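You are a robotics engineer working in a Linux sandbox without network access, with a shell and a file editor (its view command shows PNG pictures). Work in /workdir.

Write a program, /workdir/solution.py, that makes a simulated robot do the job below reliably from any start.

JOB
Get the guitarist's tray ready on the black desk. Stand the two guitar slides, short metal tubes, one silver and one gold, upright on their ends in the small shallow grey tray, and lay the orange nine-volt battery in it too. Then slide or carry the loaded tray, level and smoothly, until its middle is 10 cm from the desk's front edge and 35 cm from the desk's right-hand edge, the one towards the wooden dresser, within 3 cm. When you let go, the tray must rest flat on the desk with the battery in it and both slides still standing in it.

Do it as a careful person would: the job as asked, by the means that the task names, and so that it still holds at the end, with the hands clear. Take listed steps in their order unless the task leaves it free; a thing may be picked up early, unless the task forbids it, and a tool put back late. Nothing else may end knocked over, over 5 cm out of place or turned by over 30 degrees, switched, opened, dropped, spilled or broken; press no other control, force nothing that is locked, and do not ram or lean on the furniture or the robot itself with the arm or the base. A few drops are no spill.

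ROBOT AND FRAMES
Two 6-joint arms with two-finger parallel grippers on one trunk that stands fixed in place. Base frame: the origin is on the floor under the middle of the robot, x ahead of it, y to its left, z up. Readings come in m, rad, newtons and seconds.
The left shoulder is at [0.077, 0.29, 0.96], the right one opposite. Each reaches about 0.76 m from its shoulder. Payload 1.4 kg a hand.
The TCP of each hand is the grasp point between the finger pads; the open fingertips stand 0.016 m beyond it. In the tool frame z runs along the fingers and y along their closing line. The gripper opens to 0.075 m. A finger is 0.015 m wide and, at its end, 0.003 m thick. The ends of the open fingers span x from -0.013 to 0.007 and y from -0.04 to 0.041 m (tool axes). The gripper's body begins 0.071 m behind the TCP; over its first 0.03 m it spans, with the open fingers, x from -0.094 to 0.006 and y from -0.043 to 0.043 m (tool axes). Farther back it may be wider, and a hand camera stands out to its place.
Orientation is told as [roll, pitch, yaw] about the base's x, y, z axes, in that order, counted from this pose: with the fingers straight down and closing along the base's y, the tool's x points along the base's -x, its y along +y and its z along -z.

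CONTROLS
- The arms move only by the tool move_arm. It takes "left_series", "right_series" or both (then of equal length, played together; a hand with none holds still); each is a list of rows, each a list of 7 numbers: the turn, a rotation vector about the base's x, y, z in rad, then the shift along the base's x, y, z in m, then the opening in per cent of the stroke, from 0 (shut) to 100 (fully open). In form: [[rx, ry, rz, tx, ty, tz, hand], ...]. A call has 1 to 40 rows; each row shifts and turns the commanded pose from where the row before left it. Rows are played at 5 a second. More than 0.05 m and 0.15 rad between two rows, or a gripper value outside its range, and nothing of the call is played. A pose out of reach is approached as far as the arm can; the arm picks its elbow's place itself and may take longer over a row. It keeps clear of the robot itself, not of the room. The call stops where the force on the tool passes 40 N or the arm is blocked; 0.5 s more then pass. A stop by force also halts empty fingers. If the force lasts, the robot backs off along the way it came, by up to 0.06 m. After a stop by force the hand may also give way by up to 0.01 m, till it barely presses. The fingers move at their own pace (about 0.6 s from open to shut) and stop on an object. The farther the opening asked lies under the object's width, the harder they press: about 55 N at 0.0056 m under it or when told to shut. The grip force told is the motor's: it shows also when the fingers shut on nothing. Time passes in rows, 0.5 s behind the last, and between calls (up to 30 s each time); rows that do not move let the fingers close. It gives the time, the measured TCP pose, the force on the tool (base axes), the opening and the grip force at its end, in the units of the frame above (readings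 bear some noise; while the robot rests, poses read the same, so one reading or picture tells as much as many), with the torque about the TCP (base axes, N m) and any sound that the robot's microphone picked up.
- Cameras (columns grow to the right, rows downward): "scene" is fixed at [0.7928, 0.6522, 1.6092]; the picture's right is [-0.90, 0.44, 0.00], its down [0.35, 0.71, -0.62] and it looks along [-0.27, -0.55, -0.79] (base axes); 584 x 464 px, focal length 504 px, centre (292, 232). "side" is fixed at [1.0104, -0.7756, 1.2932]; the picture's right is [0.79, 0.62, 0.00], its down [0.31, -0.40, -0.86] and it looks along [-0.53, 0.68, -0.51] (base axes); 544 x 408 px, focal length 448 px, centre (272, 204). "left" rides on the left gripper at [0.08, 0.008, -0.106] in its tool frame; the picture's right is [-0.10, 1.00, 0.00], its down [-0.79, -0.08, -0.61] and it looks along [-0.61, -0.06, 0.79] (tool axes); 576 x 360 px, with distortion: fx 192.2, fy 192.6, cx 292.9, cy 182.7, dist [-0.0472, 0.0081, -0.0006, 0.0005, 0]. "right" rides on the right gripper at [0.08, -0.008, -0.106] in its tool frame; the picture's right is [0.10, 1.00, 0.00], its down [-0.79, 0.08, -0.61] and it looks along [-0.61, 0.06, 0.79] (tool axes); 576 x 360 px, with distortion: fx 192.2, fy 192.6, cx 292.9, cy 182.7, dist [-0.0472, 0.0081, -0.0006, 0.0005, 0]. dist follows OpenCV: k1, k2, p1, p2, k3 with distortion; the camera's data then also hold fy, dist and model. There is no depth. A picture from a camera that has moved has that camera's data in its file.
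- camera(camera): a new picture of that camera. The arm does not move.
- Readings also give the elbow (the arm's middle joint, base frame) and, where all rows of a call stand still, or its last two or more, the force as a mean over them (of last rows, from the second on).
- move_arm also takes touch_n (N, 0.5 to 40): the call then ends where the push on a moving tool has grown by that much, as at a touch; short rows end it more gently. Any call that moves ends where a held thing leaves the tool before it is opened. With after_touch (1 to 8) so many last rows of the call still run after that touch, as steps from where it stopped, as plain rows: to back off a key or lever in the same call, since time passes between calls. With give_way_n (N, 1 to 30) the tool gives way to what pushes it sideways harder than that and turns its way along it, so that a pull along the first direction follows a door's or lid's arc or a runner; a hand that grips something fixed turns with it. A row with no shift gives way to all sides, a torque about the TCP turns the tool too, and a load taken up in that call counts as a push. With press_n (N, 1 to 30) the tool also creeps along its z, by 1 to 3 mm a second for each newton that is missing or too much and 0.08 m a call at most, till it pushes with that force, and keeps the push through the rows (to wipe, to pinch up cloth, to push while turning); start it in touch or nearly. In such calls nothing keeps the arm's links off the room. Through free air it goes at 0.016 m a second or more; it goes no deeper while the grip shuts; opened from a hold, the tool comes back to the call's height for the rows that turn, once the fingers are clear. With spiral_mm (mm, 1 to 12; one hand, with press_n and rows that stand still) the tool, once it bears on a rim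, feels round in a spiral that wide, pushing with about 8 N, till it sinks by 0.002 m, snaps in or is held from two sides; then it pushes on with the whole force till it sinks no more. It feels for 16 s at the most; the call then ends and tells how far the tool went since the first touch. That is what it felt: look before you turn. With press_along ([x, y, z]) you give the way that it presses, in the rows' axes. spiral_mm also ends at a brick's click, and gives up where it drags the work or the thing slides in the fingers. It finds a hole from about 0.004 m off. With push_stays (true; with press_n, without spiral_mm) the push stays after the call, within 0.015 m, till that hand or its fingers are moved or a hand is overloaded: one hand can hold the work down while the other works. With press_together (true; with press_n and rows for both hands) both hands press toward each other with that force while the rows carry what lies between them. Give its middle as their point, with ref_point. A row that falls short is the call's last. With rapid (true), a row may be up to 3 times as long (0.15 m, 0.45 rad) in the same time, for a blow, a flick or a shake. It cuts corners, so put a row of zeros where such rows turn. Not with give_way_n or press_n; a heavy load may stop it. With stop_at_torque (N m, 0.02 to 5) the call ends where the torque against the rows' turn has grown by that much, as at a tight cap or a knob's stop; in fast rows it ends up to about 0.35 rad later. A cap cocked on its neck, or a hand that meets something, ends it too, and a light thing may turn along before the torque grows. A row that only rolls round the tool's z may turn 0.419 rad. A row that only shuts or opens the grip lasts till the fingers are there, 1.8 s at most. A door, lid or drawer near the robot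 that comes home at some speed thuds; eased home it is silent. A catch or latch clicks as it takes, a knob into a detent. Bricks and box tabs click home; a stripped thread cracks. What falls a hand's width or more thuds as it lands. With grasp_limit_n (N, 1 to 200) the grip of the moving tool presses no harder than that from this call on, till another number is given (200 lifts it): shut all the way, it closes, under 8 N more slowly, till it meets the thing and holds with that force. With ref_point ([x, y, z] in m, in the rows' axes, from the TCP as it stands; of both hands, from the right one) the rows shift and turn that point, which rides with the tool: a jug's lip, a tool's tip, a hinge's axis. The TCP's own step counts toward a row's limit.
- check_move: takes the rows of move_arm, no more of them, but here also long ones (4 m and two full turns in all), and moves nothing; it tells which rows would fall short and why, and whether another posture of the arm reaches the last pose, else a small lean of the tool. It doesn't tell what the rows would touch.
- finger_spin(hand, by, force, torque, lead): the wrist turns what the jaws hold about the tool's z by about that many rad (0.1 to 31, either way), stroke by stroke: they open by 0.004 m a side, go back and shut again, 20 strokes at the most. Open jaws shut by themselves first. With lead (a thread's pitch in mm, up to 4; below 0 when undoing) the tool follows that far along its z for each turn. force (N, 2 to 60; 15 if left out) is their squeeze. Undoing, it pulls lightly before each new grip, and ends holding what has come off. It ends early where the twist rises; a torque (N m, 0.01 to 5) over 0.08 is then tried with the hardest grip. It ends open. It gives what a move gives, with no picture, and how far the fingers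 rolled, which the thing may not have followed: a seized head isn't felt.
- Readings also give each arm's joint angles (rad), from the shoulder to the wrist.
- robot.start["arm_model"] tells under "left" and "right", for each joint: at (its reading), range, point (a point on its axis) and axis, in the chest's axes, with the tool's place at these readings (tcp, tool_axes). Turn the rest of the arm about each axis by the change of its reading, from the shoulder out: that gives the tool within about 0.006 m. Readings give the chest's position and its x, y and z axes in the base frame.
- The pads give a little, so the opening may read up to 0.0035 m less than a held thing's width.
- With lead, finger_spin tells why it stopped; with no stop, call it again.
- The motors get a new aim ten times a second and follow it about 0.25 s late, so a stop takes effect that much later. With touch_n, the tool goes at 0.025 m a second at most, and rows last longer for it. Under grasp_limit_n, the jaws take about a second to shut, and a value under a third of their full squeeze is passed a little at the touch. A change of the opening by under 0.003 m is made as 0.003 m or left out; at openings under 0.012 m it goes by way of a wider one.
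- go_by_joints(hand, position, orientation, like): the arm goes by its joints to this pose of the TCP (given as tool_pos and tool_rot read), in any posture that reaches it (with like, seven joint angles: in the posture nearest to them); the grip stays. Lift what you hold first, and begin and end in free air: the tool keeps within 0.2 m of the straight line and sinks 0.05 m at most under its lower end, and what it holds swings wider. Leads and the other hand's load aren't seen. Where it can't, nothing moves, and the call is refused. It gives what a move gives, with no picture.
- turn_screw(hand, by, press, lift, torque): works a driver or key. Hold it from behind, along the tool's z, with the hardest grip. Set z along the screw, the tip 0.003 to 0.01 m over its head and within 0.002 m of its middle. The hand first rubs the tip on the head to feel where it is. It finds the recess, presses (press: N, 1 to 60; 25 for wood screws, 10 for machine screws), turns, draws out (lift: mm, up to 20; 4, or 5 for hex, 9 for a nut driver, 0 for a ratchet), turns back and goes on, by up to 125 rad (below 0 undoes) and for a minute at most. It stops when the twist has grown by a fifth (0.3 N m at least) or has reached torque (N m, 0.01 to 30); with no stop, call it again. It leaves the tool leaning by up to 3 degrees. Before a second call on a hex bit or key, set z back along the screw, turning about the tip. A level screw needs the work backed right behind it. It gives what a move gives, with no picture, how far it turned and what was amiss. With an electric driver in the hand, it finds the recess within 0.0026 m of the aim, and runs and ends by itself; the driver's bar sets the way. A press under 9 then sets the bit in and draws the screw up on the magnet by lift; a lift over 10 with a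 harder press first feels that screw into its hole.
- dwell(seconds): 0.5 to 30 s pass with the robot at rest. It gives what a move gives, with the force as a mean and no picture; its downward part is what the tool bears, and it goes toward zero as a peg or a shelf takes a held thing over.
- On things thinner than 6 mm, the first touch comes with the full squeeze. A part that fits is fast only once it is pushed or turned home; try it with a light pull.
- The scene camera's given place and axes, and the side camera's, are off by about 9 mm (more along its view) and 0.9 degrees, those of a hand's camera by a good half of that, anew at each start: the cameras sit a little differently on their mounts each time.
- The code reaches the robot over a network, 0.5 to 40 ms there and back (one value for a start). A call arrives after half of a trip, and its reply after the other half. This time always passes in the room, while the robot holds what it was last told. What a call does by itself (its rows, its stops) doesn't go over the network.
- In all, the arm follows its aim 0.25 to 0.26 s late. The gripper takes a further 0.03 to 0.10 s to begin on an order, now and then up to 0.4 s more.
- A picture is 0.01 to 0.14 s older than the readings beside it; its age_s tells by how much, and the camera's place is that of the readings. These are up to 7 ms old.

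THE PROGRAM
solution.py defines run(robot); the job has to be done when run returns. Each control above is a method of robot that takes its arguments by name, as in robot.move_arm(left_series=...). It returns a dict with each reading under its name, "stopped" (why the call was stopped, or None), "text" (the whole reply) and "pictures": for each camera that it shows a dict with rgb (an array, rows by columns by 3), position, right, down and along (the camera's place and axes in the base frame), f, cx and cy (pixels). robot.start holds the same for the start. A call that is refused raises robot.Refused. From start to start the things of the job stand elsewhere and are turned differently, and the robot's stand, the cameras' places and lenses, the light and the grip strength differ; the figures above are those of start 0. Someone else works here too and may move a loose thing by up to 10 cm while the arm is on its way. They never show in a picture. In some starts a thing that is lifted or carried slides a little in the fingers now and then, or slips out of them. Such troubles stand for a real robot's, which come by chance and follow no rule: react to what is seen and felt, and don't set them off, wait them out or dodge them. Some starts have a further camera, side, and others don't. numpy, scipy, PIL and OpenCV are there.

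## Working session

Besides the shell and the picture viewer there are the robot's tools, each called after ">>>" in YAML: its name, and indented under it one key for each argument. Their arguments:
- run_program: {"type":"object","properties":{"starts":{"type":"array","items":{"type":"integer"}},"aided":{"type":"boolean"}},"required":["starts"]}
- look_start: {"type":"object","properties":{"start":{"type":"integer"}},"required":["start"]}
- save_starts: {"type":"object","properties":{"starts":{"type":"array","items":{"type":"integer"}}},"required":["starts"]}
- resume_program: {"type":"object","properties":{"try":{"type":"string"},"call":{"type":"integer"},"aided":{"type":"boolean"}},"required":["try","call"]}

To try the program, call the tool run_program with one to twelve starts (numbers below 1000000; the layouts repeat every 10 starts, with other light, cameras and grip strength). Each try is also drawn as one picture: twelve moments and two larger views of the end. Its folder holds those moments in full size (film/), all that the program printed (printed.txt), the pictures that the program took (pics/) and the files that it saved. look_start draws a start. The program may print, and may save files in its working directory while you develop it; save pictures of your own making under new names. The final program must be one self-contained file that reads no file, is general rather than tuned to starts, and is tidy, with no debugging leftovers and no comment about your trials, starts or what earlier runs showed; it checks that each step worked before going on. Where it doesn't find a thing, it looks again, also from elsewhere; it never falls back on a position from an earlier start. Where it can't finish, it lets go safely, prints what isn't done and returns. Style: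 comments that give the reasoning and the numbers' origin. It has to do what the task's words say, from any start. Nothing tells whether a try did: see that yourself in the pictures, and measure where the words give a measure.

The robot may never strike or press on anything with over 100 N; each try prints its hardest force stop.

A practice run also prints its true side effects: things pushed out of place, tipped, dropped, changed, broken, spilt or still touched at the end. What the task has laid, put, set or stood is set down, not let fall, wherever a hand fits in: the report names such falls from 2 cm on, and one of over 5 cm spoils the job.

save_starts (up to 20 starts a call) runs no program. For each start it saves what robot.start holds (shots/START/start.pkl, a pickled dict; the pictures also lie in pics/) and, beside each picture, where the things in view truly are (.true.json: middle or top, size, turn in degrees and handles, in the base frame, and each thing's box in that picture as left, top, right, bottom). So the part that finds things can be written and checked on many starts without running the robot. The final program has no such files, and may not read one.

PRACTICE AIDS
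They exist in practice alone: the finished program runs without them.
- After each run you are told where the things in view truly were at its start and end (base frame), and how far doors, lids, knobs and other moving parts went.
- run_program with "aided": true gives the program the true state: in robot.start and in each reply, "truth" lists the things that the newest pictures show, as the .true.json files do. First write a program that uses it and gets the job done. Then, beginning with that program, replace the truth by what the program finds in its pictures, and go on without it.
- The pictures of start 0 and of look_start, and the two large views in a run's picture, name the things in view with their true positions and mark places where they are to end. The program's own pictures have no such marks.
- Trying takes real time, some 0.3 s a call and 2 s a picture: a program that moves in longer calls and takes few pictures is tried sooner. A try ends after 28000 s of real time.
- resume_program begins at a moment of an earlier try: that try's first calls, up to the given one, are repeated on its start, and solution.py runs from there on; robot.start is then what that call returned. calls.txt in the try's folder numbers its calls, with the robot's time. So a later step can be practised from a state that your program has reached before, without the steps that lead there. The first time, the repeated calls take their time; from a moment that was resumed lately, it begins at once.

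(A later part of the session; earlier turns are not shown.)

>>> run_program:
  starts: [200,201,202,203,204,205,206,207,208,209]

```text
start 200: the program ran to its end; ended at 262 s after 171 calls; force stops 0; side effects: none; picture: runs/020_start200/film.png
truly, at the start (base frame, m): guitar slide middle [0.576, 0.049, 0.785], turned -177.0 degrees; cell tray middle [0.563, -0.114, 0.767], turned -90.0 degrees; guitar slide middle [0.558, 0.172, 0.785], turned -59.0 degrees; nine volt battery middle [0.559, 0.114, 0.768], turned 97.0 degrees; desk top top [0.545, -0.015, 0.76], turned -90.0 degrees; acoustic guitar low e tuning peg middle [0.31, -0.494, 1.045], turned to 0.0 degrees (shut -720.0, open 720.0); acoustic guitar a string tuning peg middle [0.319, -0.498, 1.084], turned to 0.0 degrees (shut -720.0, open 720.0)
truly, at the end (base frame, m): guitar slide middle [0.579, -0.265, 0.789], turned -176.0 degrees; cell tray middle [0.559, -0.231, 0.767], turned -89.0 degrees; guitar slide middle [0.551, -0.253, 0.789], turned -81.0 degrees; nine volt battery middle [0.562, -0.209, 0.772], turned 157.0 degrees; desk top top [0.545, -0.015, 0.76], turned -90.0 degrees; acoustic guitar low e tuning peg middle [0.31, -0.494, 1.045], turned to 0.0 degrees (shut -720.0, open 720.0); acoustic guitar a string tuning peg middle [0.319, -0.498, 1.084], turned to 0.0 degrees (shut -720.0, open 720.0); fader controller play button middle [0.711, -0.189, 0.798], slid to -0.0 (shut 0.0, open 0.002); fader controller record button middle [0.722, -0.221, 0.799], slid to -0.0 (shut 0.0, open 0.002)
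truly, parts that move: acoustic guitar low e tuning peg turns from -720 (shut) to 720 (open) degrees: 0 at the start, 0 to 0 on the way, 0 at the end; acoustic guitar a string tuning peg turns from -720 (shut) to 720 (open) degrees: 0 at the start, 0 to 0 on the way, 0 at the end; fader controller play button slides from 0 (shut) to 2 (open) mm: -0 at the start, -0 to -0 on the way, -0 at the end; fader controller record button slides from 0 (shut) to 2 (open) mm: -0 at the start, -0 to -0 on the way, -0 at the end; fader controller new button slides from 0 (shut) to 2 (open) mm: -0 at the start, -0 to -0 on the way, -0 at the end; desk pull-out board slides from 0 (shut) to 260 (open) mm: 0 at the start, 0 to 0 on the way, 0 at the end; fader controller loop button slides from 0 (shut) to 2 (open) mm: -0 at the start, -0 to -0 on the way, -0 at the end; keys fader slides from 0 (shut) to 100 (open) mm: 50 at the start, 50 to 50 on the way, 50 at the end
the battery has moved
Done: the loaded tray stands 0.5 cm from its place.

start 201: the program ran to its end; ended at 232 s after 149 calls; force stops 0; side effects: none; picture: runs/020_start201/film.png
truly, at the start (base frame, m): guitar slide middle [0.507, 0.071, 0.785], turned 50.0 degrees; cell tray middle [0.518, -0.138, 0.767], turned -90.0 degrees; guitar slide middle [0.503, 0.128, 0.785], turned -109.0 degrees; nine volt battery middle [0.5, 0.299, 0.768], turned -145.0 degrees; desk top top [0.495, -0.065, 0.76], turned -90.0 degrees; fader controller new button middle [0.69, 0.037, 0.802], slid to -0.0 (shut 0.0, open 0.002)
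truly, at the end (base frame, m): guitar slide middle [0.518, -0.319, 0.789], turned 52.0 degrees; cell tray middle [0.506, -0.28, 0.767], turned -90.0 degrees; guitar slide middle [0.493, -0.303, 0.789], turned -135.0 degrees; nine volt battery middle [0.506, -0.262, 0.772], turned 144.0 degrees; desk top top [0.495, -0.065, 0.76], turned -90.0 degrees; acoustic guitar low e tuning peg middle [0.26, -0.544, 1.045], turned to 0.0 degrees (shut -720.0, open 720.0); acoustic guitar a string tuning peg middle [0.269, -0.549, 1.084], turned to 0.0 degrees (shut -720.0, open 720.0); acoustic guitar d string tuning peg middle [0.279, -0.553, 1.124], turned to 0.0 degrees (shut -720.0, open 720.0); fader controller play button middle [0.661, -0.239, 0.798], slid to -0.0 (shut 0.0, open 0.002); fader controller record button middle [0.672, -0.271, 0.799], slid to -0.0 (shut 0.0, open 0.002); fader controller rewind button middle [0.668, -0.206, 0.799], slid to -0.0 (shut 0.0, open 0.002); click fader middle [0.655, -0.141, 0.802], slid to -0.0 (shut 0.0, open 0.1); fader controller marker button middle [0.708, -0.262, 0.803], slid to -0.0 (shut 0.0, open 0.002); fader controller stop button middle [0.707, -0.225, 0.803], slid to -0.0 (shut 0.0, open 0.002); laptop space bar middle [0.74, 0.336, 0.799], slid to -0.0 (shut 0.0, open 0.002); computer mouse middle [0.695, -0.482, 0.777], turned -82.0 degrees
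truly, parts that move: fader controller new button slides from 0 (shut) to 2 (open) mm: -0 at the start, -0 to -0 on the way, -0 at the end; acoustic guitar low e tuning peg turns from -720 (shut) to 720 (open) degrees: 0 at the start, 0 to 0 on the way, 0 at the end; acoustic guitar a string tuning peg turns from -720 (shut) to 720 (open) degrees: 0 at the start, 0 to 0 on the way, 0 at the end; acoustic guitar d string tuning peg turns from -720 (shut) to 720 (open) degrees: 0 at the start, 0 to 0 on the way, 0 at the end; fader controller play button slides from 0 (shut) to 2 (open) mm: -0 at the start, -0 to -0 on the way, -0 at the end; fader controller record button slides from 0 (shut) to 2 (open) mm: -0 at the start, -0 to -0 on the way, -0 at the end; fader controller rewind button slides from 0 (shut) to 2 (open) mm: -0 at the start, -0 to -0 on the way, -0 at the end; click fader slides from 0 (shut) to 100 (open) mm: -0 at the start, -0 to -0 on the way, -0 at the end
Done: the loaded tray stands 0.3 cm from its place.

start 202: the program ran to its end; ended at 280 s after 181 calls; force stops 0; side effects: none; picture: runs/020_start202/film.png
truly, at the start (base frame, m): guitar slide middle [0.507, 0.05, 0.785], turned 29.0 degrees; cell tray middle [0.513, -0.18, 0.767], turned -90.0 degrees; guitar slide middle [0.498, 0.122, 0.785], turned 100.0 degrees; nine volt battery middle [0.473, 0.306, 0.768], turned 99.0 degrees; desk top top [0.495, -0.065, 0.76], turned -90.0 degrees; fader controller new button middle [0.69, 0.037, 0.802], slid to -0.0 (shut 0.0, open 0.002); desk pull-out board middle [0.64, -0.05, 0.717], slid to 0.0 (shut 0.0, open 0.26); fader controller loop button middle [0.719, 0.038, 0.805], slid to -0.0 (shut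 0.0, open 0.002); keys fader middle [0.702, -0.041, 0.807], slid to 0.05 (shut 0.0, open 0.1); vocal fader middle [0.72, 0.009, 0.809], slid to 0.07 (shut 0.0, open 0.1)
truly, at the end (base frame, m): guitar slide middle [0.513, -0.314, 0.789], turned 42.0 degrees; cell tray middle [0.507, -0.279, 0.767], turned -90.0 degrees; guitar slide middle [0.507, -0.28, 0.789], turned 74.0 degrees; nine volt battery middle [0.508, -0.249, 0.772], turned 5.0 degrees; desk top top [0.495, -0.065, 0.76], turned -90.0 degrees; acoustic guitar low e tuning peg middle [0.26, -0.544, 1.045], turned to 0.0 degrees (shut -720.0, open 720.0); acoustic guitar a string tuning peg middle [0.269, -0.549, 1.084], turned to 0.0 degrees (shut -720.0, open 720.0); acoustic guitar d string tuning peg middle [0.279, -0.553, 1.124], turned to 0.0 degrees (shut -720.0, open 720.0); fader controller play button middle [0.661, -0.239, 0.798], slid to -0.0 (shut 0.0, open 0.002); fader controller record button middle [0.672, -0.271, 0.799], slid to -0.0 (shut 0.0, open 0.002); fader controller rewind button middle [0.668, -0.206, 0.799], slid to -0.0 (shut 0.0, open 0.002); click fader middle [0.655, -0.141, 0.802], slid to -0.0 (shut 0.0, open 0.1); fader controller marker button middle [0.708, -0.262, 0.803], slid to -0.0 (shut 0.0, open 0.002); fader controller stop button middle [0.707, -0.225, 0.803], slid to -0.0 (shut 0.0, open 0.002); computer mouse middle [0.695, -0.482, 0.777], turned -82.0 degrees; laptop space bar middle [0.74, 0.336, 0.799], slid to -0.0 (shut 0.0, open 0.002)
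truly, parts that move: fader controller new button slides from 0 (shut) to 2 (open) mm: -0 at the start, -0 to -0 on the way, -0 at the end; desk pull-out board slides from 0 (shut) to 260 (open) mm: 0 at the start, 0 to 0 on the way, 0 at the end; fader controller loop button slides from 0 (shut) to 2 (open) mm: -0 at the start, -0 to -0 on the way, -0 at the end; keys fader slides from 0 (shut) to 100 (open) mm: 50 at the start, 50 to 50 on the way, 50 at the end; vocal fader slides from 0 (shut) to 100 (open) mm: 70 at the start, 70 to 70 on the way, 70 at the end; acoustic guitar low e tuning peg turns from -720 (shut) to 720 (open) degrees: 0 at the start, 0 to 0 on the way, 0 at the end; acoustic guitar a string tuning peg turns from -720 (shut) to 720 (open) degrees: 0 at the start, 0 to 0 on the way, 0 at the end; acoustic guitar d string tuning peg turns from -720 (shut) to 720 (open) degrees: 0 at the start, 0 to 0 on the way, 0 at the end
the slide has slid in the fingers
the slide has slid in the fingers
Done: the loaded tray stands 0.5 cm from its place.

start 203: the program ran to its end; ended at 228 s after 146 calls; force stops 0; side effects: none; picture: runs/020_start203/film.png
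truly, at the start (base frame, m): guitar slide middle [0.555, 0.094, 0.785], turned -159.0 degrees; cell tray middle [0.555, -0.005, 0.767], turned -90.0 degrees; guitar slide middle [0.56, 0.214, 0.785], turned -104.0 degrees; nine volt battery middle [0.541, 0.277, 0.768], turned -146.0 degrees; desk top top [0.545, -0.015, 0.76], turned -90.0 degrees; acoustic guitar low e tuning peg middle [0.31, -0.494, 1.045], turned to 0.0 degrees (shut -720.0, open 720.0); acoustic guitar a string tuning peg middle [0.319, -0.499, 1.084], turned to 0.0 degrees (shut -720.0, open 720.0); fader controller new button middle [0.74, 0.087, 0.802], slid to -0.0 (shut 0.0, open 0.002); acoustic guitar d string tuning peg middle [0.329, -0.503, 1.124], turned to 0.0 degrees (shut -720.0, open 720.0)
truly, at the end (base frame, m): guitar slide middle [0.567, -0.271, 0.789], turned -171.0 degrees; cell tray middle [0.552, -0.234, 0.767], turned -90.0 degrees; guitar slide middle [0.543, -0.257, 0.789], turned -122.0 degrees; nine volt battery middle [0.559, -0.209, 0.772], turned 174.0 degrees; desk top top [0.545, -0.015, 0.76], turned -90.0 degrees; acoustic guitar low e tuning peg middle [0.31, -0.494, 1.045], turned to 0.0 degrees (shut -720.0, open 720.0); acoustic guitar a string tuning peg middle [0.319, -0.499, 1.084], turned to 0.0 degrees (shut -720.0, open 720.0); acoustic guitar d string tuning peg middle [0.329, -0.503, 1.124], turned to 0.0 degrees (shut -720.0, open 720.0); fader controller play button middle [0.711, -0.189, 0.798], slid to -0.0 (shut 0.0, open 0.002); fader controller record button middle [0.722, -0.221, 0.799], slid to -0.0 (shut 0.0, open 0.002)
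truly, parts that move: acoustic guitar low e tuning peg turns from -720 (shut) to 720 (open) degrees: 0 at the start, 0 to 0 on the way, 0 at the end; acoustic guitar a string tuning peg turns from -720 (shut) to 720 (open) degrees: 0 at the start, 0 to 0 on the way, 0 at the end; fader controller new button slides from 0 (shut) to 2 (open) mm: -0 at the start, -0 to -0 on the way, -0 at the end; acoustic guitar d string tuning peg turns from -720 (shut) to 720 (open) degrees: 0 at the start, 0 to 0 on the way, 0 at the end; fader controller play button slides from 0 (shut) to 2 (open) mm: -0 at the start, -0 to -0 on the way, -0 at the end; fader controller record button slides from 0 (shut) to 2 (open) mm: -0 at the start, -0 to -0 on the way, -0 at the end; fader controller rewind button slides from 0 (shut) to 2 (open) mm: -0 at the start, -0 to -0 on the way, -0 at the end; desk pull-out board slides from 0 (shut) to 260 (open) mm: 0 at the start, 0 to 0 on the way, 0 at the end
Done: the loaded tray stands 0.9 cm from its place.

start 204: the program ran to its end; ended at 214 s after 143 calls; force stops 0; side effects: none; picture: runs/020_start204/film.png
truly, at the start (base frame, m): guitar slide middle [0.505, 0.093, 0.785], turned -93.0 degrees; cell tray middle [0.508, -0.004, 0.767], turned -90.0 degrees; guitar slide middle [0.503, 0.16, 0.785], turned -131.0 degrees; nine volt battery middle [0.487, 0.214, 0.768], turned -6.0 degrees; desk top top [0.495, -0.015, 0.76], turned -90.0 degrees; click fader middle [0.655, -0.091, 0.802], slid to -0.0 (shut 0.0, open 0.1); acoustic guitar low e tuning peg middle [0.26, -0.494, 1.045], turned to 0.0 degrees (shut -720.0, open 720.0); fader controller play button middle [0.661, -0.189, 0.798],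 slid to -0.0 (shut 0.0, open 0.002); fader controller rewind button middle [0.668, -0.156, 0.799], slid to -0.0 (shut 0.0, open 0.002); acoustic guitar a string tuning peg middle [0.269, -0.499, 1.084], turned to 0.0 degrees (shut -720.0, open 720.0); fader controller new button middle [0.69, 0.087, 0.802], slid to -0.0 (shut 0.0, open 0.002); fader controller record button middle [0.672, -0.221, 0.799], slid to -0.0 (shut 0.0, open 0.002); acoustic guitar d string tuning peg middle [0.279, -0.503, 1.124], turned to 0.0 degrees (shut -720.0, open 720.0); fader controller loop button middle [0.719, 0.088, 0.805], slid to -0.0 (shut 0.0, open 0.002); desk pull-out board middle [0.64, 0.0, 0.717], slid to 0.0 (shut 0.0, open 0.26); bass fader middle [0.698, -0.016, 0.807], slid to 0.045 (shut 0.0, open 0.1)
truly, at the end (base frame, m): guitar slide middle [0.513, -0.264, 0.789], turned -119.0 degrees; cell tray middle [0.503, -0.226, 0.767], turned -91.0 degrees; guitar slide middle [0.49, -0.246, 0.789], turned -155.0 degrees; nine volt battery middle [0.507, -0.204, 0.772], turned -25.0 degrees; desk top top [0.495, -0.015, 0.76], turned -90.0 degrees; acoustic guitar low e tuning peg middle [0.26, -0.494, 1.045], turned to 0.0 degrees (shut -720.0, open 720.0); acoustic guitar a string tuning peg middle [0.269, -0.499, 1.084], turned to 0.0 degrees (shut -720.0, open 720.0); acoustic guitar d string tuning peg middle [0.279, -0.503, 1.124], turned to 0.0 degrees (shut -720.0, open 720.0); acoustic guitar high e tuning peg middle [0.216, -0.599, 1.044], turned to -0.0 degrees (shut -720.0, open 720.0); acoustic guitar b string tuning peg middle [0.225, -0.603, 1.084], turned to -0.0 degrees (shut -720.0, open 720.0); acoustic guitar g string tuning peg middle [0.235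, -0.608, 1.123], turned to -0.0 degrees (shut -720.0, open 720.0); fader controller record button middle [0.672, -0.221, 0.799], slid to -0.0 (shut 0.0, open 0.002); fader controller play button middle [0.661, -0.189, 0.798], slid to -0.0 (shut 0.0, open 0.002); fader controller rewind button middle [0.668, -0.156, 0.799], slid to -0.0 (shut 0.0, open 0.002); computer mouse middle [0.695, -0.432, 0.777], turned -82.0 degrees; fader controller marker button middle [0.708, -0.212, 0.803], slid to -0.0 (shut 0.0, open 0.002)
truly, parts that move: click fader slides from 0 (shut) to 100 (open) mm: -0 at the start, -0 to -0 on the way, -0 at the end; acoustic guitar low e tuning peg turns from -720 (shut) to 720 (open) degrees: 0 at the start, 0 to 0 on the way, 0 at the end; fader controller play button slides from 0 (shut) to 2 (open) mm: -0 at the start, -0 to -0 on the way, -0 at the end; fader controller rewind button slides from 0 (shut) to 2 (open) mm: -0 at the start, -0 to -0 on the way, -0 at the end; acoustic guitar a string tuning peg turns from -720 (shut) to 720 (open) degrees: 0 at the start, 0 to 0 on the way, 0 at the end; fader controller new button slides from 0 (shut) to 2 (open) mm: -0 at the start, -0 to -0 on the way, -0 at the end; fader controller record button slides from 0 (shut) to 2 (open) mm: -0 at the start, -0 to -0 on the way, -0 at the end; acoustic guitar d string tuning peg turns from -720 (shut) to 720 (open) degrees: 0 at the start, 0 to 0 on the way, 0 at the end
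Done: the loaded tray stands 0.5 cm from its place.

start 205: the program ran to its end; ended at 227 s after 150 calls; force stops 0; side effects: none; picture: runs/020_start205/film.png
truly, at the start (base frame, m): guitar slide middle [0.511, -0.009, 0.785], turned 51.0 degrees; cell tray middle [0.495, -0.135, 0.767], turned -90.0 degrees; guitar slide middle [0.512, 0.099, 0.785], turned 37.0 degrees; nine volt battery middle [0.501, 0.213, 0.768], turned -19.0 degrees; desk top top [0.495, -0.115, 0.76], turned -90.0 degrees; click fader middle [0.655, -0.191, 0.802], slid to -0.0 (shut 0.0, open 0.1); fader controller rewind button middle [0.668, -0.256, 0.799], slid to -0.0 (shut 0.0, open 0.002); desk pull-out board middle [0.64, -0.1, 0.717], slid to 0.0 (shut 0.0, open 0.26); fader controller play button middle [0.661, -0.289, 0.798], slid to -0.0 (shut 0.0, open 0.002); bass fader middle [0.698, -0.116, 0.807], slid to 0.045 (shut 0.0, open 0.1); keys fader middle [0.702, -0.091, 0.807], slid to 0.05 (shut 0.0, open 0.1); fader controller new button middle [0.69, -0.013, 0.802], slid to -0.0 (shut 0.0, open 0.002); echo fader middle [0.714, -0.164, 0.808], slid to 0.06 (shut 0.0, open 0.1); fader controller record button middle [0.672, -0.321, 0.799], slid to -0.0 (shut 0.0, open 0.002)
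truly, at the end (base frame, m): guitar slide middle [0.52, -0.377, 0.789], turned 63.0 degrees; cell tray middle [0.505, -0.332, 0.767], turned -90.0 degrees; guitar slide middle [0.502, -0.359, 0.789], turned 21.0 degrees; nine volt battery middle [0.511, -0.315, 0.772], turned -31.0 degrees; desk top top [0.495, -0.115, 0.76], turned -90.0 degrees; acoustic guitar low e tuning peg middle [0.26, -0.594, 1.045], turned to 0.0 degrees (shut -720.0, open 720.0); acoustic guitar a string tuning peg middle [0.269, -0.599, 1.084], turned to 0.0 degrees (shut -720.0, open 720.0); acoustic guitar d string tuning peg middle [0.279, -0.603, 1.124], turned to 0.0 degrees (shut -720.0, open 720.0); fader controller play button middle [0.661, -0.289, 0.798], slid to -0.0 (shut 0.0, open 0.002); fader controller record button middle [0.672, -0.321, 0.799], slid to -0.0 (shut 0.0, open 0.002); fader controller rewind button middle [0.668, -0.256, 0.799], slid to -0.0 (shut 0.0, open 0.002); click fader middle [0.655, -0.191, 0.802], slid to -0.0 (shut 0.0, open 0.1); acoustic guitar high e tuning peg middle [0.216, -0.699, 1.044], turned to -0.0 degrees (shut -720.0, open 720.0); fader controller marker button middle [0.708, -0.312, 0.803], slid to -0.0 (shut 0.0, open 0.002); fader controller stop button middle [0.707, -0.275, 0.803], slid to -0.0 (shut 0.0, open 0.002); acoustic guitar b string tuning peg middle [0.225, -0.703, 1.084], turned to -0.0 degrees (shut -720.0, open 720.0)
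truly, parts that move: click fader slides from 0 (shut) to 100 (open) mm: -0 at the start, -0 to -0 on the way, -0 at the end; fader controller rewind button slides from 0 (shut) to 2 (open) mm: -0 at the start, -0 to -0 on the way, -0 at the end; desk pull-out board slides from 0 (shut) to 260 (open) mm: 0 at the start, 0 to 0 on the way, 0 at the end; fader controller play button slides from 0 (shut) to 2 (open) mm: -0 at the start, -0 to -0 on the way, -0 at the end; bass fader slides from 0 (shut) to 100 (open) mm: 45 at the start, 45 to 45 on the way, 45 at the end; keys fader slides from 0 (shut) to 100 (open) mm: 50 at the start, 50 to 50 on the way, 50 at the end; fader controller new button slides from 0 (shut) to 2 (open) mm: -0 at the start, -0 to -0 on the way, -0 at the end; echo fader slides from 0 (shut) to 100 (open) mm: 60 at the start, 60 to 60 on the way, 60 at the end
Done: the loaded tray stands 0.6 cm from its place.

start 206: the program ran to its end; ended at 242 s after 166 calls; force stops 0; side effects: none; picture: runs/020_start206/film.png
truly, at the start (base frame, m): guitar slide middle [0.521, 0.082, 0.785], turned -55.0 degrees; cell tray middle [0.511, -0.131, 0.767], turned -90.0 degrees; guitar slide middle [0.506, 0.157, 0.785], turned 15.0 degrees; nine volt battery middle [0.443, 0.262, 0.768], turned -54.0 degrees; desk top top [0.495, -0.015, 0.76], turned -90.0 degrees; click fader middle [0.655, -0.091, 0.802], slid to -0.0 (shut 0.0, open 0.1); acoustic guitar low e tuning peg middle [0.26, -0.494, 1.045], turned to 0.0 degrees (shut -720.0, open 720.0); fader controller play button middle [0.661, -0.189, 0.798], slid to -0.0 (shut 0.0, open 0.002); fader controller rewind button middle [0.668, -0.156, 0.799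], slid to -0.0 (shut 0.0, open 0.002); acoustic guitar a string tuning peg middle [0.269, -0.499, 1.084], turned to 0.0 degrees (shut -720.0, open 720.0); fader controller record button middle [0.672, -0.221, 0.799], slid to -0.0 (shut 0.0, open 0.002); acoustic guitar d string tuning peg middle [0.279, -0.503, 1.124], turned to 0.0 degrees (shut -720.0, open 720.0); fader controller new button middle [0.69, 0.087, 0.802], slid to -0.0 (shut 0.0, open 0.002); desk pull-out board middle [0.64, 0.0, 0.717], slid to 0.0 (shut 0.0, open 0.26); bass fader middle [0.698, -0.016, 0.807], slid to 0.045 (shut 0.0, open 0.1); fader controller stop button middle [0.707, -0.175, 0.803], slid to -0.0 (shut 0.0, open 0.002)
truly, at the end (base frame, m): guitar slide middle [0.521, -0.272, 0.789], turned -60.0 degrees; cell tray middle [0.508, -0.232, 0.767], turned -90.0 degrees; guitar slide middle [0.496, -0.255, 0.789], turned -5.0 degrees; nine volt battery middle [0.514, -0.212, 0.772], turned -35.0 degrees; desk top top [0.495, -0.015, 0.76], turned -90.0 degrees; acoustic guitar low e tuning peg middle [0.26, -0.494, 1.045], turned to 0.0 degrees (shut -720.0, open 720.0); acoustic guitar a string tuning peg middle [0.269, -0.499, 1.084], turned to 0.0 degrees (shut -720.0, open 720.0); acoustic guitar d string tuning peg middle [0.279, -0.503, 1.124], turned to 0.0 degrees (shut -720.0, open 720.0); fader controller record button middle [0.672, -0.221, 0.799], slid to -0.0 (shut 0.0, open 0.002); fader controller play button middle [0.661, -0.189, 0.798], slid to -0.0 (shut 0.0, open 0.002); fader controller rewind button middle [0.668, -0.156, 0.799], slid to -0.0 (shut 0.0, open 0.002); computer mouse middle [0.695, -0.432, 0.777], turned -82.0 degrees; fader controller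 marker button middle [0.708, -0.212, 0.803], slid to -0.0 (shut 0.0, open 0.002); click fader middle [0.655, -0.091, 0.802], slid to -0.0 (shut 0.0, open 0.1); fader controller stop button middle [0.707, -0.175, 0.803], slid to -0.0 (shut 0.0, open 0.002); laptop space bar middle [0.74, 0.386, 0.799], slid to -0.0 (shut 0.0, open 0.002)
truly, parts that move: click fader slides from 0 (shut) to 100 (open) mm: -0 at the start, -0 to -0 on the way, -0 at the end; acoustic guitar low e tuning peg turns from -720 (shut) to 720 (open) degrees: 0 at the start, 0 to 0 on the way, 0 at the end; fader controller play button slides from 0 (shut) to 2 (open) mm: -0 at the start, -0 to -0 on the way, -0 at the end; fader controller rewind button slides from 0 (shut) to 2 (open) mm: -0 at the start, -0 to -0 on the way, -0 at the end; acoustic guitar a string tuning peg turns from -720 (shut) to 720 (open) degrees: 0 at the start, 0 to 0 on the way, 0 at the end; fader controller record button slides from 0 (shut) to 2 (open) mm: -0 at the start, -0 to -0 on the way, -0 at the end; acoustic guitar d string tuning peg turns from -720 (shut) to 720 (open) degrees: 0 at the start, 0 to 0 on the way, 0 at the end; fader controller new button slides from 0 (shut) to 2 (open) mm: -0 at the start, -0 to -0 on the way, -0 at the end
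Done: the loaded tray stands 0.3 cm from its place.

start 207: the program ran to its end; ended at 229 s after 149 calls; force stops 0; side effects: none; picture: runs/020_start207/film.png
truly, at the start (base frame, m): guitar slide middle [0.502, -0.003, 0.785], turned 123.0 degrees; cell tray middle [0.5, -0.184, 0.767], turned -90.0 degrees; guitar slide middle [0.495, 0.075, 0.785], turned -71.0 degrees; nine volt battery middle [0.436, 0.31, 0.768], turned 112.0 degrees; desk top top [0.495, -0.065, 0.76], turned -90.0 degrees; click fader middle [0.655, -0.141, 0.802], slid to -0.0 (shut 0.0, open 0.1); acoustic guitar low e tuning peg middle [0.26, -0.544, 1.045], turned to 0.0 degrees (shut -720.0, open 720.0); fader controller rewind button middle [0.668, -0.206, 0.799], slid to -0.0 (shut 0.0, open 0.002); fader controller play button middle [0.661, -0.239, 0.798], slid to -0.0 (shut 0.0, open 0.002); acoustic guitar a string tuning peg middle [0.269, -0.549, 1.084], turned to 0.0 degrees (shut -720.0, open 720.0); fader controller record button middle [0.672, -0.271, 0.799], slid to -0.0 (shut 0.0, open 0.002); acoustic guitar d string tuning peg middle [0.279, -0.553, 1.124], turned to 0.0 degrees (shut -720.0, open 720.0); desk pull-out board middle [0.64, -0.05, 0.717], slid to 0.0 (shut 0.0, open 0.26); bass fader middle [0.698, -0.066, 0.807], slid to 0.045 (shut 0.0, open 0.1); fader controller stop button middle [0.707, -0.225, 0.803], slid to -0.0 (shut 0.0, open 0.002); echo fader middle [0.714, -0.114, 0.808], slid to 0.06 (shut 0.0, open 0.1)
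truly, at the end (base frame, m): guitar slide middle [0.518, -0.327, 0.789], turned 139.0 degrees; cell tray middle [0.509, -0.29, 0.767], turned -91.0 degrees; guitar slide middle [0.498, -0.311, 0.789], turned -142.0 degrees; nine volt battery middle [0.512, -0.274, 0.772], turned 137.0 degrees; desk top top [0.495, -0.065, 0.76], turned -90.0 degrees; acoustic guitar low e tuning peg middle [0.26, -0.544, 1.045], turned to 0.0 degrees (shut -720.0, open 720.0); acoustic guitar a string tuning peg middle [0.269, -0.549, 1.084], turned to 0.0 degrees (shut -720.0, open 720.0); acoustic guitar d string tuning peg middle [0.279, -0.553, 1.124], turned to 0.0 degrees (shut -720.0, open 720.0); fader controller play button middle [0.661, -0.239, 0.798], slid to -0.0 (shut 0.0, open 0.002); fader controller record button middle [0.672, -0.271, 0.799], slid to -0.0 (shut 0.0, open 0.002); fader controller rewind button middle [0.668, -0.206, 0.799], slid to -0.0 (shut 0.0, open 0.002); click fader middle [0.655, -0.141, 0.802], slid to -0.0 (shut 0.0, open 0.1); fader controller marker button middle [0.708, -0.262, 0.803], slid to -0.0 (shut 0.0, open 0.002); fader controller stop button middle [0.707, -0.225, 0.803], slid to -0.0 (shut 0.0, open 0.002); computer mouse middle [0.695, -0.482, 0.777], turned -82.0 degrees; laptop space bar middle [0.74, 0.336, 0.799], slid to -0.0 (shut 0.0, open 0.002)
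truly, parts that move: click fader slides from 0 (shut) to 100 (open) mm: -0 at the start, -0 to -0 on the way, -0 at the end; acoustic guitar low e tuning peg turns from -720 (shut) to 720 (open) degrees: 0 at the start, 0 to 0 on the way, 0 at the end; fader controller rewind button slides from 0 (shut) to 2 (open) mm: -0 at the start, -0 to -0 on the way, -0 at the end; fader controller play button slides from 0 (shut) to 2 (open) mm: -0 at the start, -0 to -0 on the way, -0 at the end; acoustic guitar a string tuning peg turns from -720 (shut) to 720 (open) degrees: 0 at the start, 0 to 0 on the way, 0 at the end; fader controller record button slides from 0 (shut) to 2 (open) mm: -0 at the start, -0 to -0 on the way, -0 at the end; acoustic guitar d string tuning peg turns from -720 (shut) to 720 (open) degrees: 0 at the start, 0 to 0 on the way, 0 at the end; desk pull-out board slides from 0 (shut) to 260 (open) mm: 0 at the start, 0 to 0 on the way, 0 at the end
Done: the loaded tray stands 0.2 cm from its place.

start 208: the program ran to its end; ended at 230 s after 153 calls; force stops 0; side effects: none; picture: runs/020_start208/film.png
truly, at the start (base frame, m): guitar slide middle [0.514, -0.003, 0.785], turned 102.0 degrees; cell tray middle [0.525, -0.183, 0.767], turned -90.0 degrees; guitar slide middle [0.508, 0.09, 0.785], turned 30.0 degrees; nine volt battery middle [0.444, 0.239, 0.768], turned -24.0 degrees; desk top top [0.495, -0.115, 0.76], turned -90.0 degrees; acoustic guitar low e tuning peg middle [0.26, -0.594, 1.045], turned to 0.0 degrees (shut -720.0, open 720.0); click fader middle [0.655, -0.191, 0.802], slid to -0.0 (shut 0.0, open 0.1); acoustic guitar a string tuning peg middle [0.269, -0.599, 1.084], turned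 to 0.0 degrees (shut -720.0, open 720.0); fader controller rewind button middle [0.668, -0.256, 0.799], slid to -0.0 (shut 0.0, open 0.002); fader controller play button middle [0.661, -0.289, 0.798], slid to -0.0 (shut 0.0, open 0.002)
truly, at the end (base frame, m): guitar slide middle [0.521, -0.371, 0.789], turned 117.0 degrees; cell tray middle [0.508, -0.333, 0.767], turned -90.0 degrees; guitar slide middle [0.496, -0.35, 0.789], turned -43.0 degrees; nine volt battery middle [0.511, -0.312, 0.772], turned -36.0 degrees; desk top top [0.495, -0.115, 0.76], turned -90.0 degrees; acoustic guitar low e tuning peg middle [0.26, -0.594, 1.045], turned to 0.0 degrees (shut -720.0, open 720.0); acoustic guitar a string tuning peg middle [0.269, -0.599, 1.084], turned to 0.0 degrees (shut -720.0, open 720.0); fader controller play button middle [0.661, -0.289, 0.798], slid to -0.0 (shut 0.0, open 0.002); fader controller record button middle [0.672, -0.321, 0.799], slid to -0.0 (shut 0.0, open 0.002); fader controller rewind button middle [0.668, -0.256, 0.799], slid to -0.0 (shut 0.0, open 0.002); click fader middle [0.655, -0.191, 0.802], slid to -0.0 (shut 0.0, open 0.1); fader controller marker button middle [0.708, -0.312, 0.803], slid to -0.0 (shut 0.0, open 0.002); fader controller stop button middle [0.707, -0.275, 0.803], slid to -0.0 (shut 0.0, open 0.002); master fader middle [0.728, -0.213, 0.809], slid to 0.072 (shut 0.0, open 0.1); laptop space bar middle [0.74, 0.286, 0.799], slid to -0.0 (shut 0.0, open 0.002); echo fader middle [0.714, -0.164, 0.808], slid to 0.06 (shut 0.0, open 0.1)
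truly, parts that move: acoustic guitar low e tuning peg turns from -720 (shut) to 720 (open) degrees: 0 at the start, 0 to 0 on the way, 0 at the end; click fader slides from 0 (shut) to 100 (open) mm: -0 at the start, -0 to -0 on the way, -0 at the end; acoustic guitar a string tuning peg turns from -720 (shut) to 720 (open) degrees: 0 at the start, 0 to 0 on the way, 0 at the end; fader controller rewind button slides from 0 (shut) to 2 (open) mm: -0 at the start, -0 to -0 on the way, -0 at the end; fader controller play button slides from 0 (shut) to 2 (open) mm: -0 at the start, -0 to -0 on the way, -0 at the end; fader controller record button slides from 0 (shut) to 2 (open) mm: -0 at the start, -0 to -0 on the way, -0 at the end; fader controller marker button slides from 0 (shut) to 2 (open) mm: -0 at the start, -0 to -0 on the way, -0 at the end; fader controller stop button slides from 0 (shut) to 2 (open) mm: -0 at the start, -0 to -0 on the way, -0 at the end
Done: the loaded tray stands 0.2 cm from its place.

start 209: the program ran to its end; ended at 229 s after 147 calls; force stops 0; side effects: none; picture: runs/020_start209/film.png
truly, at the start (base frame, m): guitar slide middle [0.5, 0.053, 0.785], turned 64.0 degrees; cell tray middle [0.516, -0.131, 0.767], turned -90.0 degrees; guitar slide middle [0.505, 0.144, 0.785], turned 75.0 degrees; nine volt battery middle [0.47, 0.252, 0.768], turned 49.0 degrees; desk top top [0.495, -0.015, 0.76], turned -90.0 degrees; click fader middle [0.655, -0.091, 0.802], slid to -0.0 (shut 0.0, open 0.1); fader controller play button middle [0.661, -0.189, 0.798], slid to -0.0 (shut 0.0, open 0.002); fader controller rewind button middle [0.668, -0.156, 0.799], slid to -0.0 (shut 0.0, open 0.002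); fader controller record button middle [0.672, -0.221, 0.799], slid to -0.0 (shut 0.0, open 0.002); acoustic guitar a string tuning peg middle [0.269, -0.499, 1.084], turned to 0.0 degrees (shut -720.0, open 720.0); fader controller new button middle [0.69, 0.087, 0.802], slid to -0.0 (shut 0.0, open 0.002); desk pull-out board middle [0.64, 0.0, 0.717], slid to 0.0 (shut 0.0, open 0.26); bass fader middle [0.698, -0.016, 0.807], slid to 0.045 (shut 0.0, open 0.1); fader controller stop button middle [0.707, -0.175, 0.803], slid to -0.0 (shut 0.0, open 0.002); echo fader middle [0.714, -0.064, 0.808], slid to 0.06 (shut 0.0, open 0.1); keys fader middle [0.702, 0.009, 0.807], slid to 0.05 (shut 0.0, open 0.1)
truly, at the end (base frame, m): guitar slide middle [0.521, -0.269, 0.789], turned 69.0 degrees; cell tray middle [0.509, -0.231, 0.767], turned -90.0 degrees; guitar slide middle [0.498, -0.251, 0.789], turned 52.0 degrees; nine volt battery middle [0.512, -0.206, 0.772], turned -23.0 degrees; desk top top [0.495, -0.015, 0.76], turned -90.0 degrees; acoustic guitar a string tuning peg middle [0.269, -0.499, 1.084], turned to 0.0 degrees (shut -720.0, open 720.0); fader controller record button middle [0.672, -0.221, 0.799], slid to -0.0 (shut 0.0, open 0.002); fader controller play button middle [0.661, -0.189, 0.798], slid to -0.0 (shut 0.0, open 0.002); fader controller rewind button middle [0.668, -0.156, 0.799], slid to -0.0 (shut 0.0, open 0.002); computer mouse middle [0.695, -0.432, 0.777], turned -82.0 degrees; fader controller marker button middle [0.708, -0.212, 0.803], slid to -0.0 (shut 0.0, open 0.002); click fader middle [0.655, -0.091, 0.802], slid to -0.0 (shut 0.0, open 0.1); fader controller stop button middle [0.707, -0.175, 0.803], slid to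 -0.0 (shut 0.0, open 0.002); laptop space bar middle [0.74, 0.386, 0.799], slid to -0.0 (shut 0.0, open 0.002)
truly, parts that move: click fader slides from 0 (shut) to 100 (open) mm: -0 at the start, -0 to -0 on the way, -0 at the end; fader controller play button slides from 0 (shut) to 2 (open) mm: -0 at the start, -0 to -0 on the way, -0 at the end; fader controller rewind button slides from 0 (shut) to 2 (open) mm: -0 at the start, -0 to -0 on the way, -0 at the end; fader controller record button slides from 0 (shut) to 2 (open) mm: -0 at the start, -0 to -0 on the way, -0 at the end; acoustic guitar a string tuning peg turns from -720 (shut) to 720 (open) degrees: 0 at the start, 0 to 0 on the way, 0 at the end; fader controller new button slides from 0 (shut) to 2 (open) mm: -0 at the start, -0 to -0 on the way, -0 at the end; desk pull-out board slides from 0 (shut) to 260 (open) mm: 0 at the start, 0 to 0 on the way, 0 at the end; bass fader slides from 0 (shut) to 100 (open) mm: 45 at the start, 45 to 45 on the way, 45 at the end
Done: the loaded tray stands 0.4 cm from its place.
```

View /workdir/runs/020_start202/film.png

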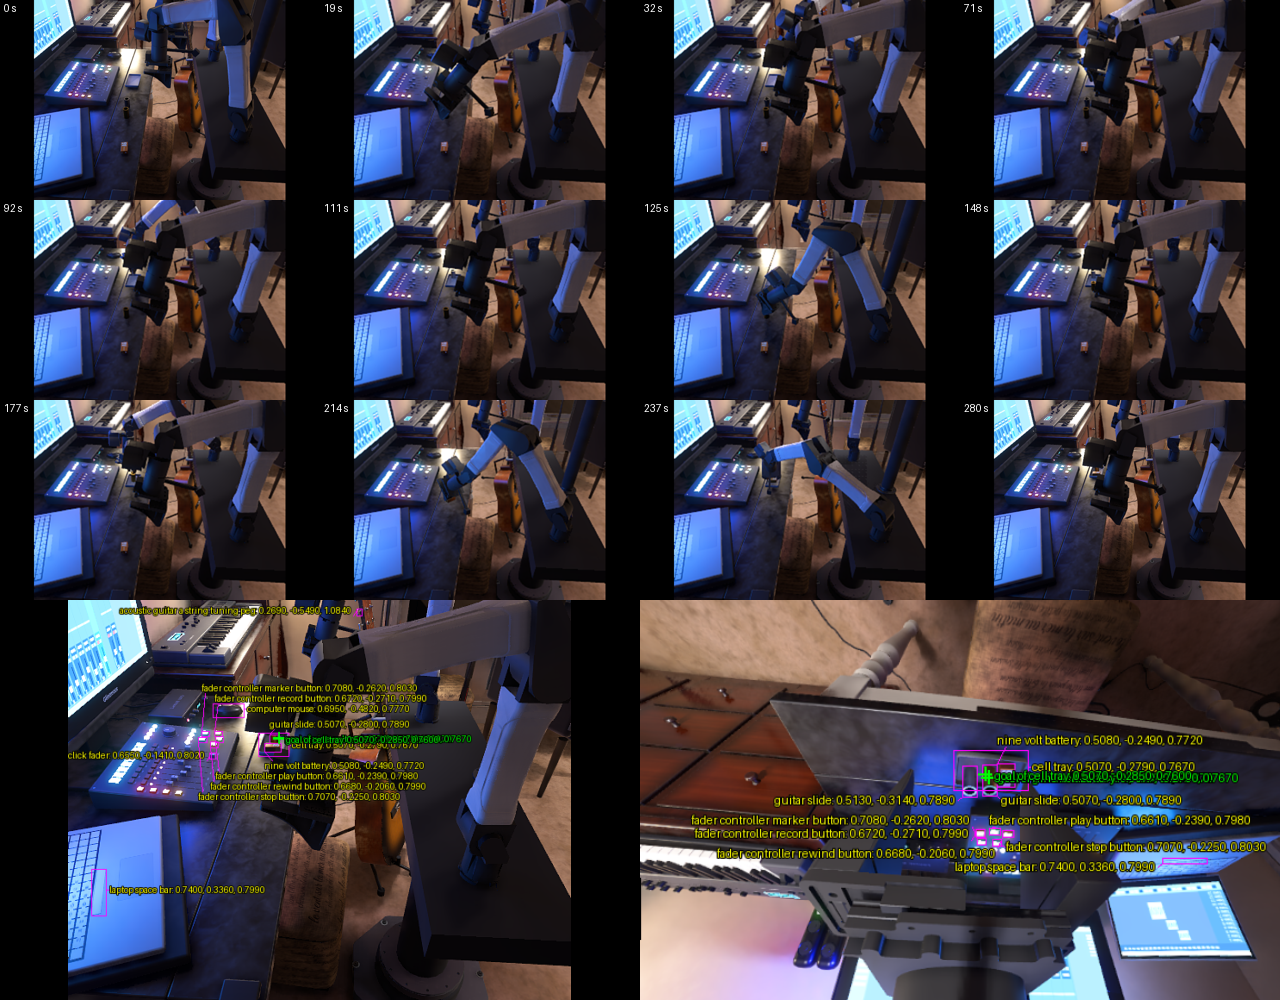

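```bash
cd /workdir; cmp solution.py final_v6.py && echo same; ls runs/020_start200 runs/020_start200/pics | head -12; python3 - <<'E'
import glob,cv2,numpy as np
tiles=[]
for d in sorted(glob.glob('runs/020_start*')):
    im=cv2.imread(sorted(glob.glob(d+'/pics/*.png'))[-1]); im=(255*(im/255.)**.7).astype(np.uint8)
    im=cv2.resize(im[20:260,150:430],None,fx=1.1,fy=1.1); cv2.putText(im,d[-3:],(5,20),0,.6,(0,255,255),2); tiles.append(im)
cv2.imwrite('tmp/ends.png',np.vstack([np.hstack(tiles[:5]),np.hstack(tiles[5:])]))
E
```

```text
same
runs/020_start200:
calls.txt
film
film.png
pics
printed.txt
solution.py

runs/020_start200/pics:
000_left.json
000_left.png
000_right.json
```

View /workdir/tmp/ends.png

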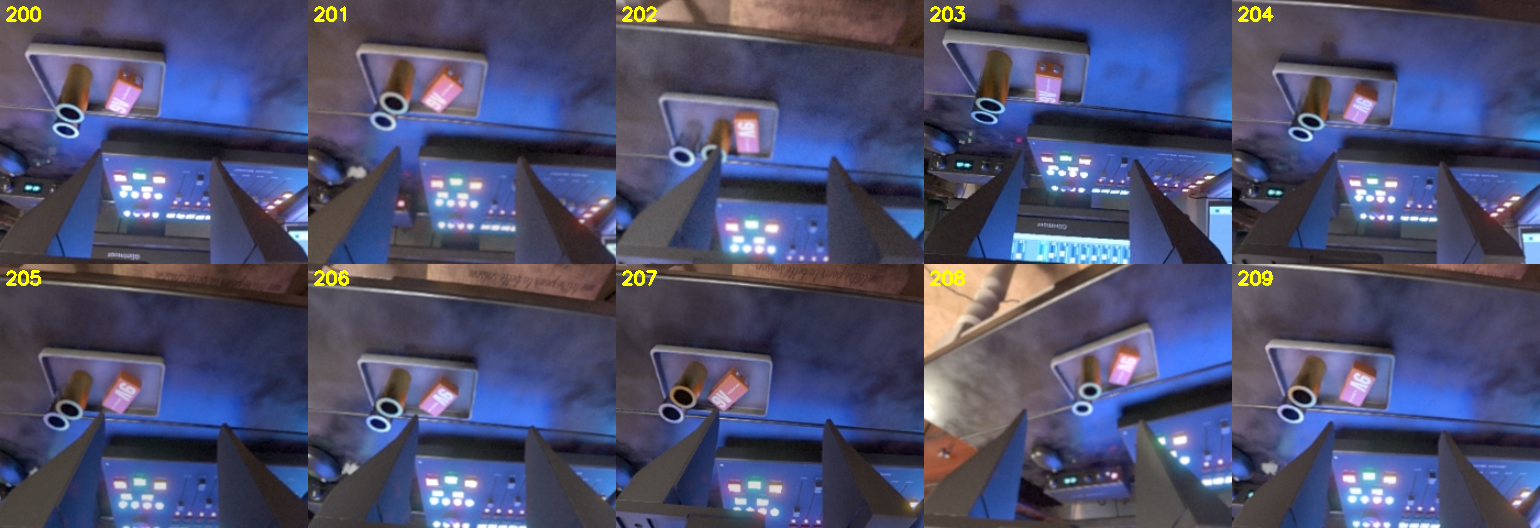

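```bash
cd /workdir; grep -nE "open\(|pickle|truth|log\(|import |TODO|trial|\bstarts?\b [0-9]|\bruns?\b" solution.py; grep -n "#" solution.py | grep -v -- "-----" | sed 's/^\([0-9]*\):.*# /\1 /' | cut -c1-120 | tail -75
```

```text
17:from functools import cached_property
19:import cv2
20:import numpy as np
21:from scipy.ndimage import maximum_filter
22:from scipy.optimize import least_squares
23:from scipy.spatial.transform import Rotation
187:        """For each pose and outline point: how well an edge runs along it."""
1365:def run(robot):
494 The middle of the pads' last 16 mm lies 8 mm beyond the TCP, and their edge 7 mm beside it.
506 it is not at its pose
507 a picture has shown it at its pose since it was last handled
508 it was set down in the tray as planned, and not just anywhere
509 one hand has set it down for the other
544 turned by these it looks the same
564 this end's face shows, with the bore in it
604 rounded corners
614 its x is kept running to the robot's left
627 from the nearest wall to the thing's middle
646 the rim's edges are rounded
657 The level area in front of the robot that the arms reach, in cells about as fine as a pixel there.
665 one far view alone does not count in full
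668 Beyond 0.25 m a pixel covers more than a cell.
710 its edges must not pass for the thing's
736 The small cost keeps it at the guess in the ways about which the views tell nothing.
750 as far as the tray's goal
753 the robot stands facing the desk
761 between an open finger and what it lets go of
762 clearance beyond this is no better: the eye and the arm err by 2 to 3 mm
763 a load travels this high: over the tray's rim, yet with little way to fall
764 The arms reach the desk only with the fingers leaning out. Past 48 degrees the camera gets too low.
767 In the tray's frame: the first slide goes to the back of the right end and the second before
768 it, so that no hand has to reach over one and the left half stays free for the battery.
771 A ball of 2 cm radius round the hand camera (tool frame).
778 A finger is a wedge with a straight, thick edge on the camera's side and a thin, slanting one.
819 Within 12 mm of full stretch the elbow swings wildly for small moves.
868 Well behind the desk's edge yet within reach, and 25 mm from all else to leave room for a finger.
895 Less lean gives a better view and more room under the hand.
900 Passing it on costs a second grip: worth it only if that gains 3 mm where there is hardly any room.
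929 37 mm higher, the load clears a slide that stands in the tray by 5 mm or more.
932 A load that has slid down would ram the tray, so the hand stops to look at it before it
933 comes over anything, and every 3 cm while it is there.
947 along each wall, to about 2 cm from its ends
950 The fingertips end 3 mm over the floor, so they have 7 mm of the wall between them.
955 The wall between the fingers is GAP away by design, which is not to count against a pose.
971 Where the left hand looks from (x, y, z in m, yaw and lean in degrees); the right one mirrors
972 them. They differ in place and in turn, which the calibration needs, and pass well over a desk.
976 in front of its own shoulder, out of the other arm's way
977 as the job asks: from the desk's front edge and from its right one,
978 and within this
979 An outline has a support of 0.75 to 1.5 on its thing (silver against the grey tray, seen from low
980 down, only 0.5) and under 0.45 at an empty place. The best chance fit of a search seldom passes 0.75.
982 m/s among the things; the arm's 0.25 s of delay is then 1 cm
983 N: firm on metal that is lifted, light on a thin wall that is pulled
1009 Of the heights that desks have, the tray's rim is sharpest at the true one.
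1016 The desk's outline scores only along three quarters of its points, and black on dark is faint.
1043 farther back the arms do not reach down
1049 What is in the tray hides part of its outline, and nothing else has a shape like it.
1054 From under 15 degrees a thing shows little more than upright edges, as does all behind it.
1059 The slides look alike, so a fit that has wandered onto a known thing does not count.
1065 a weak find has to be borne out by a further look
1081 Leaning, it is up to a centimetre from where its top would put it if it lay level.
1095 Against the grey tray the silver slide stands out only by its top ring.
1098 From 0.3 m on a pixel is over 1.5 mm: enough to find a thing again, but no gain on a nearer look.
1101 Only a large or nearly whole outline tells by its size how far off it is.
1121 It may then hang a little askew, but will right itself when it is let go.
1144 Held by its very top it would soon fall, so where there is room it is set down and taken anew.
1150 Two looks from afar differ by up to a centimetre; smaller moves are followed as the hand closes in.
1167 if only faintly: from no side does its place look empty
1182 Friction leaves the hand some 2 mm off; by the last look the whole GAP has to do.
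1199 The pads only give, so a wider reading on an upright thing means that the tray's wall is caught too.
1216 for a free view
1232 with the tray out of sight, only the place that the thing came from is known to be free
1240 it may have been on the move in the last picture
1246 its foot is 8 mm higher than the rim
1279 on the tray's rim it would be 7 mm short
1281 The soft arm presses with about 0.5 N for each millimetre that it is sent too far.
1319 a little smaller, for the eye's error
1332 A slide that was set down just anywhere in the tray would take the battery's room.
1345 the rest is for the eye's error
1349 4 cm free what hugs it
1367 the job takes four steps if nothing goes wrong
1371 whatever it is, the next step begins by freeing the hand
1374 what comes back so often will not go away
```

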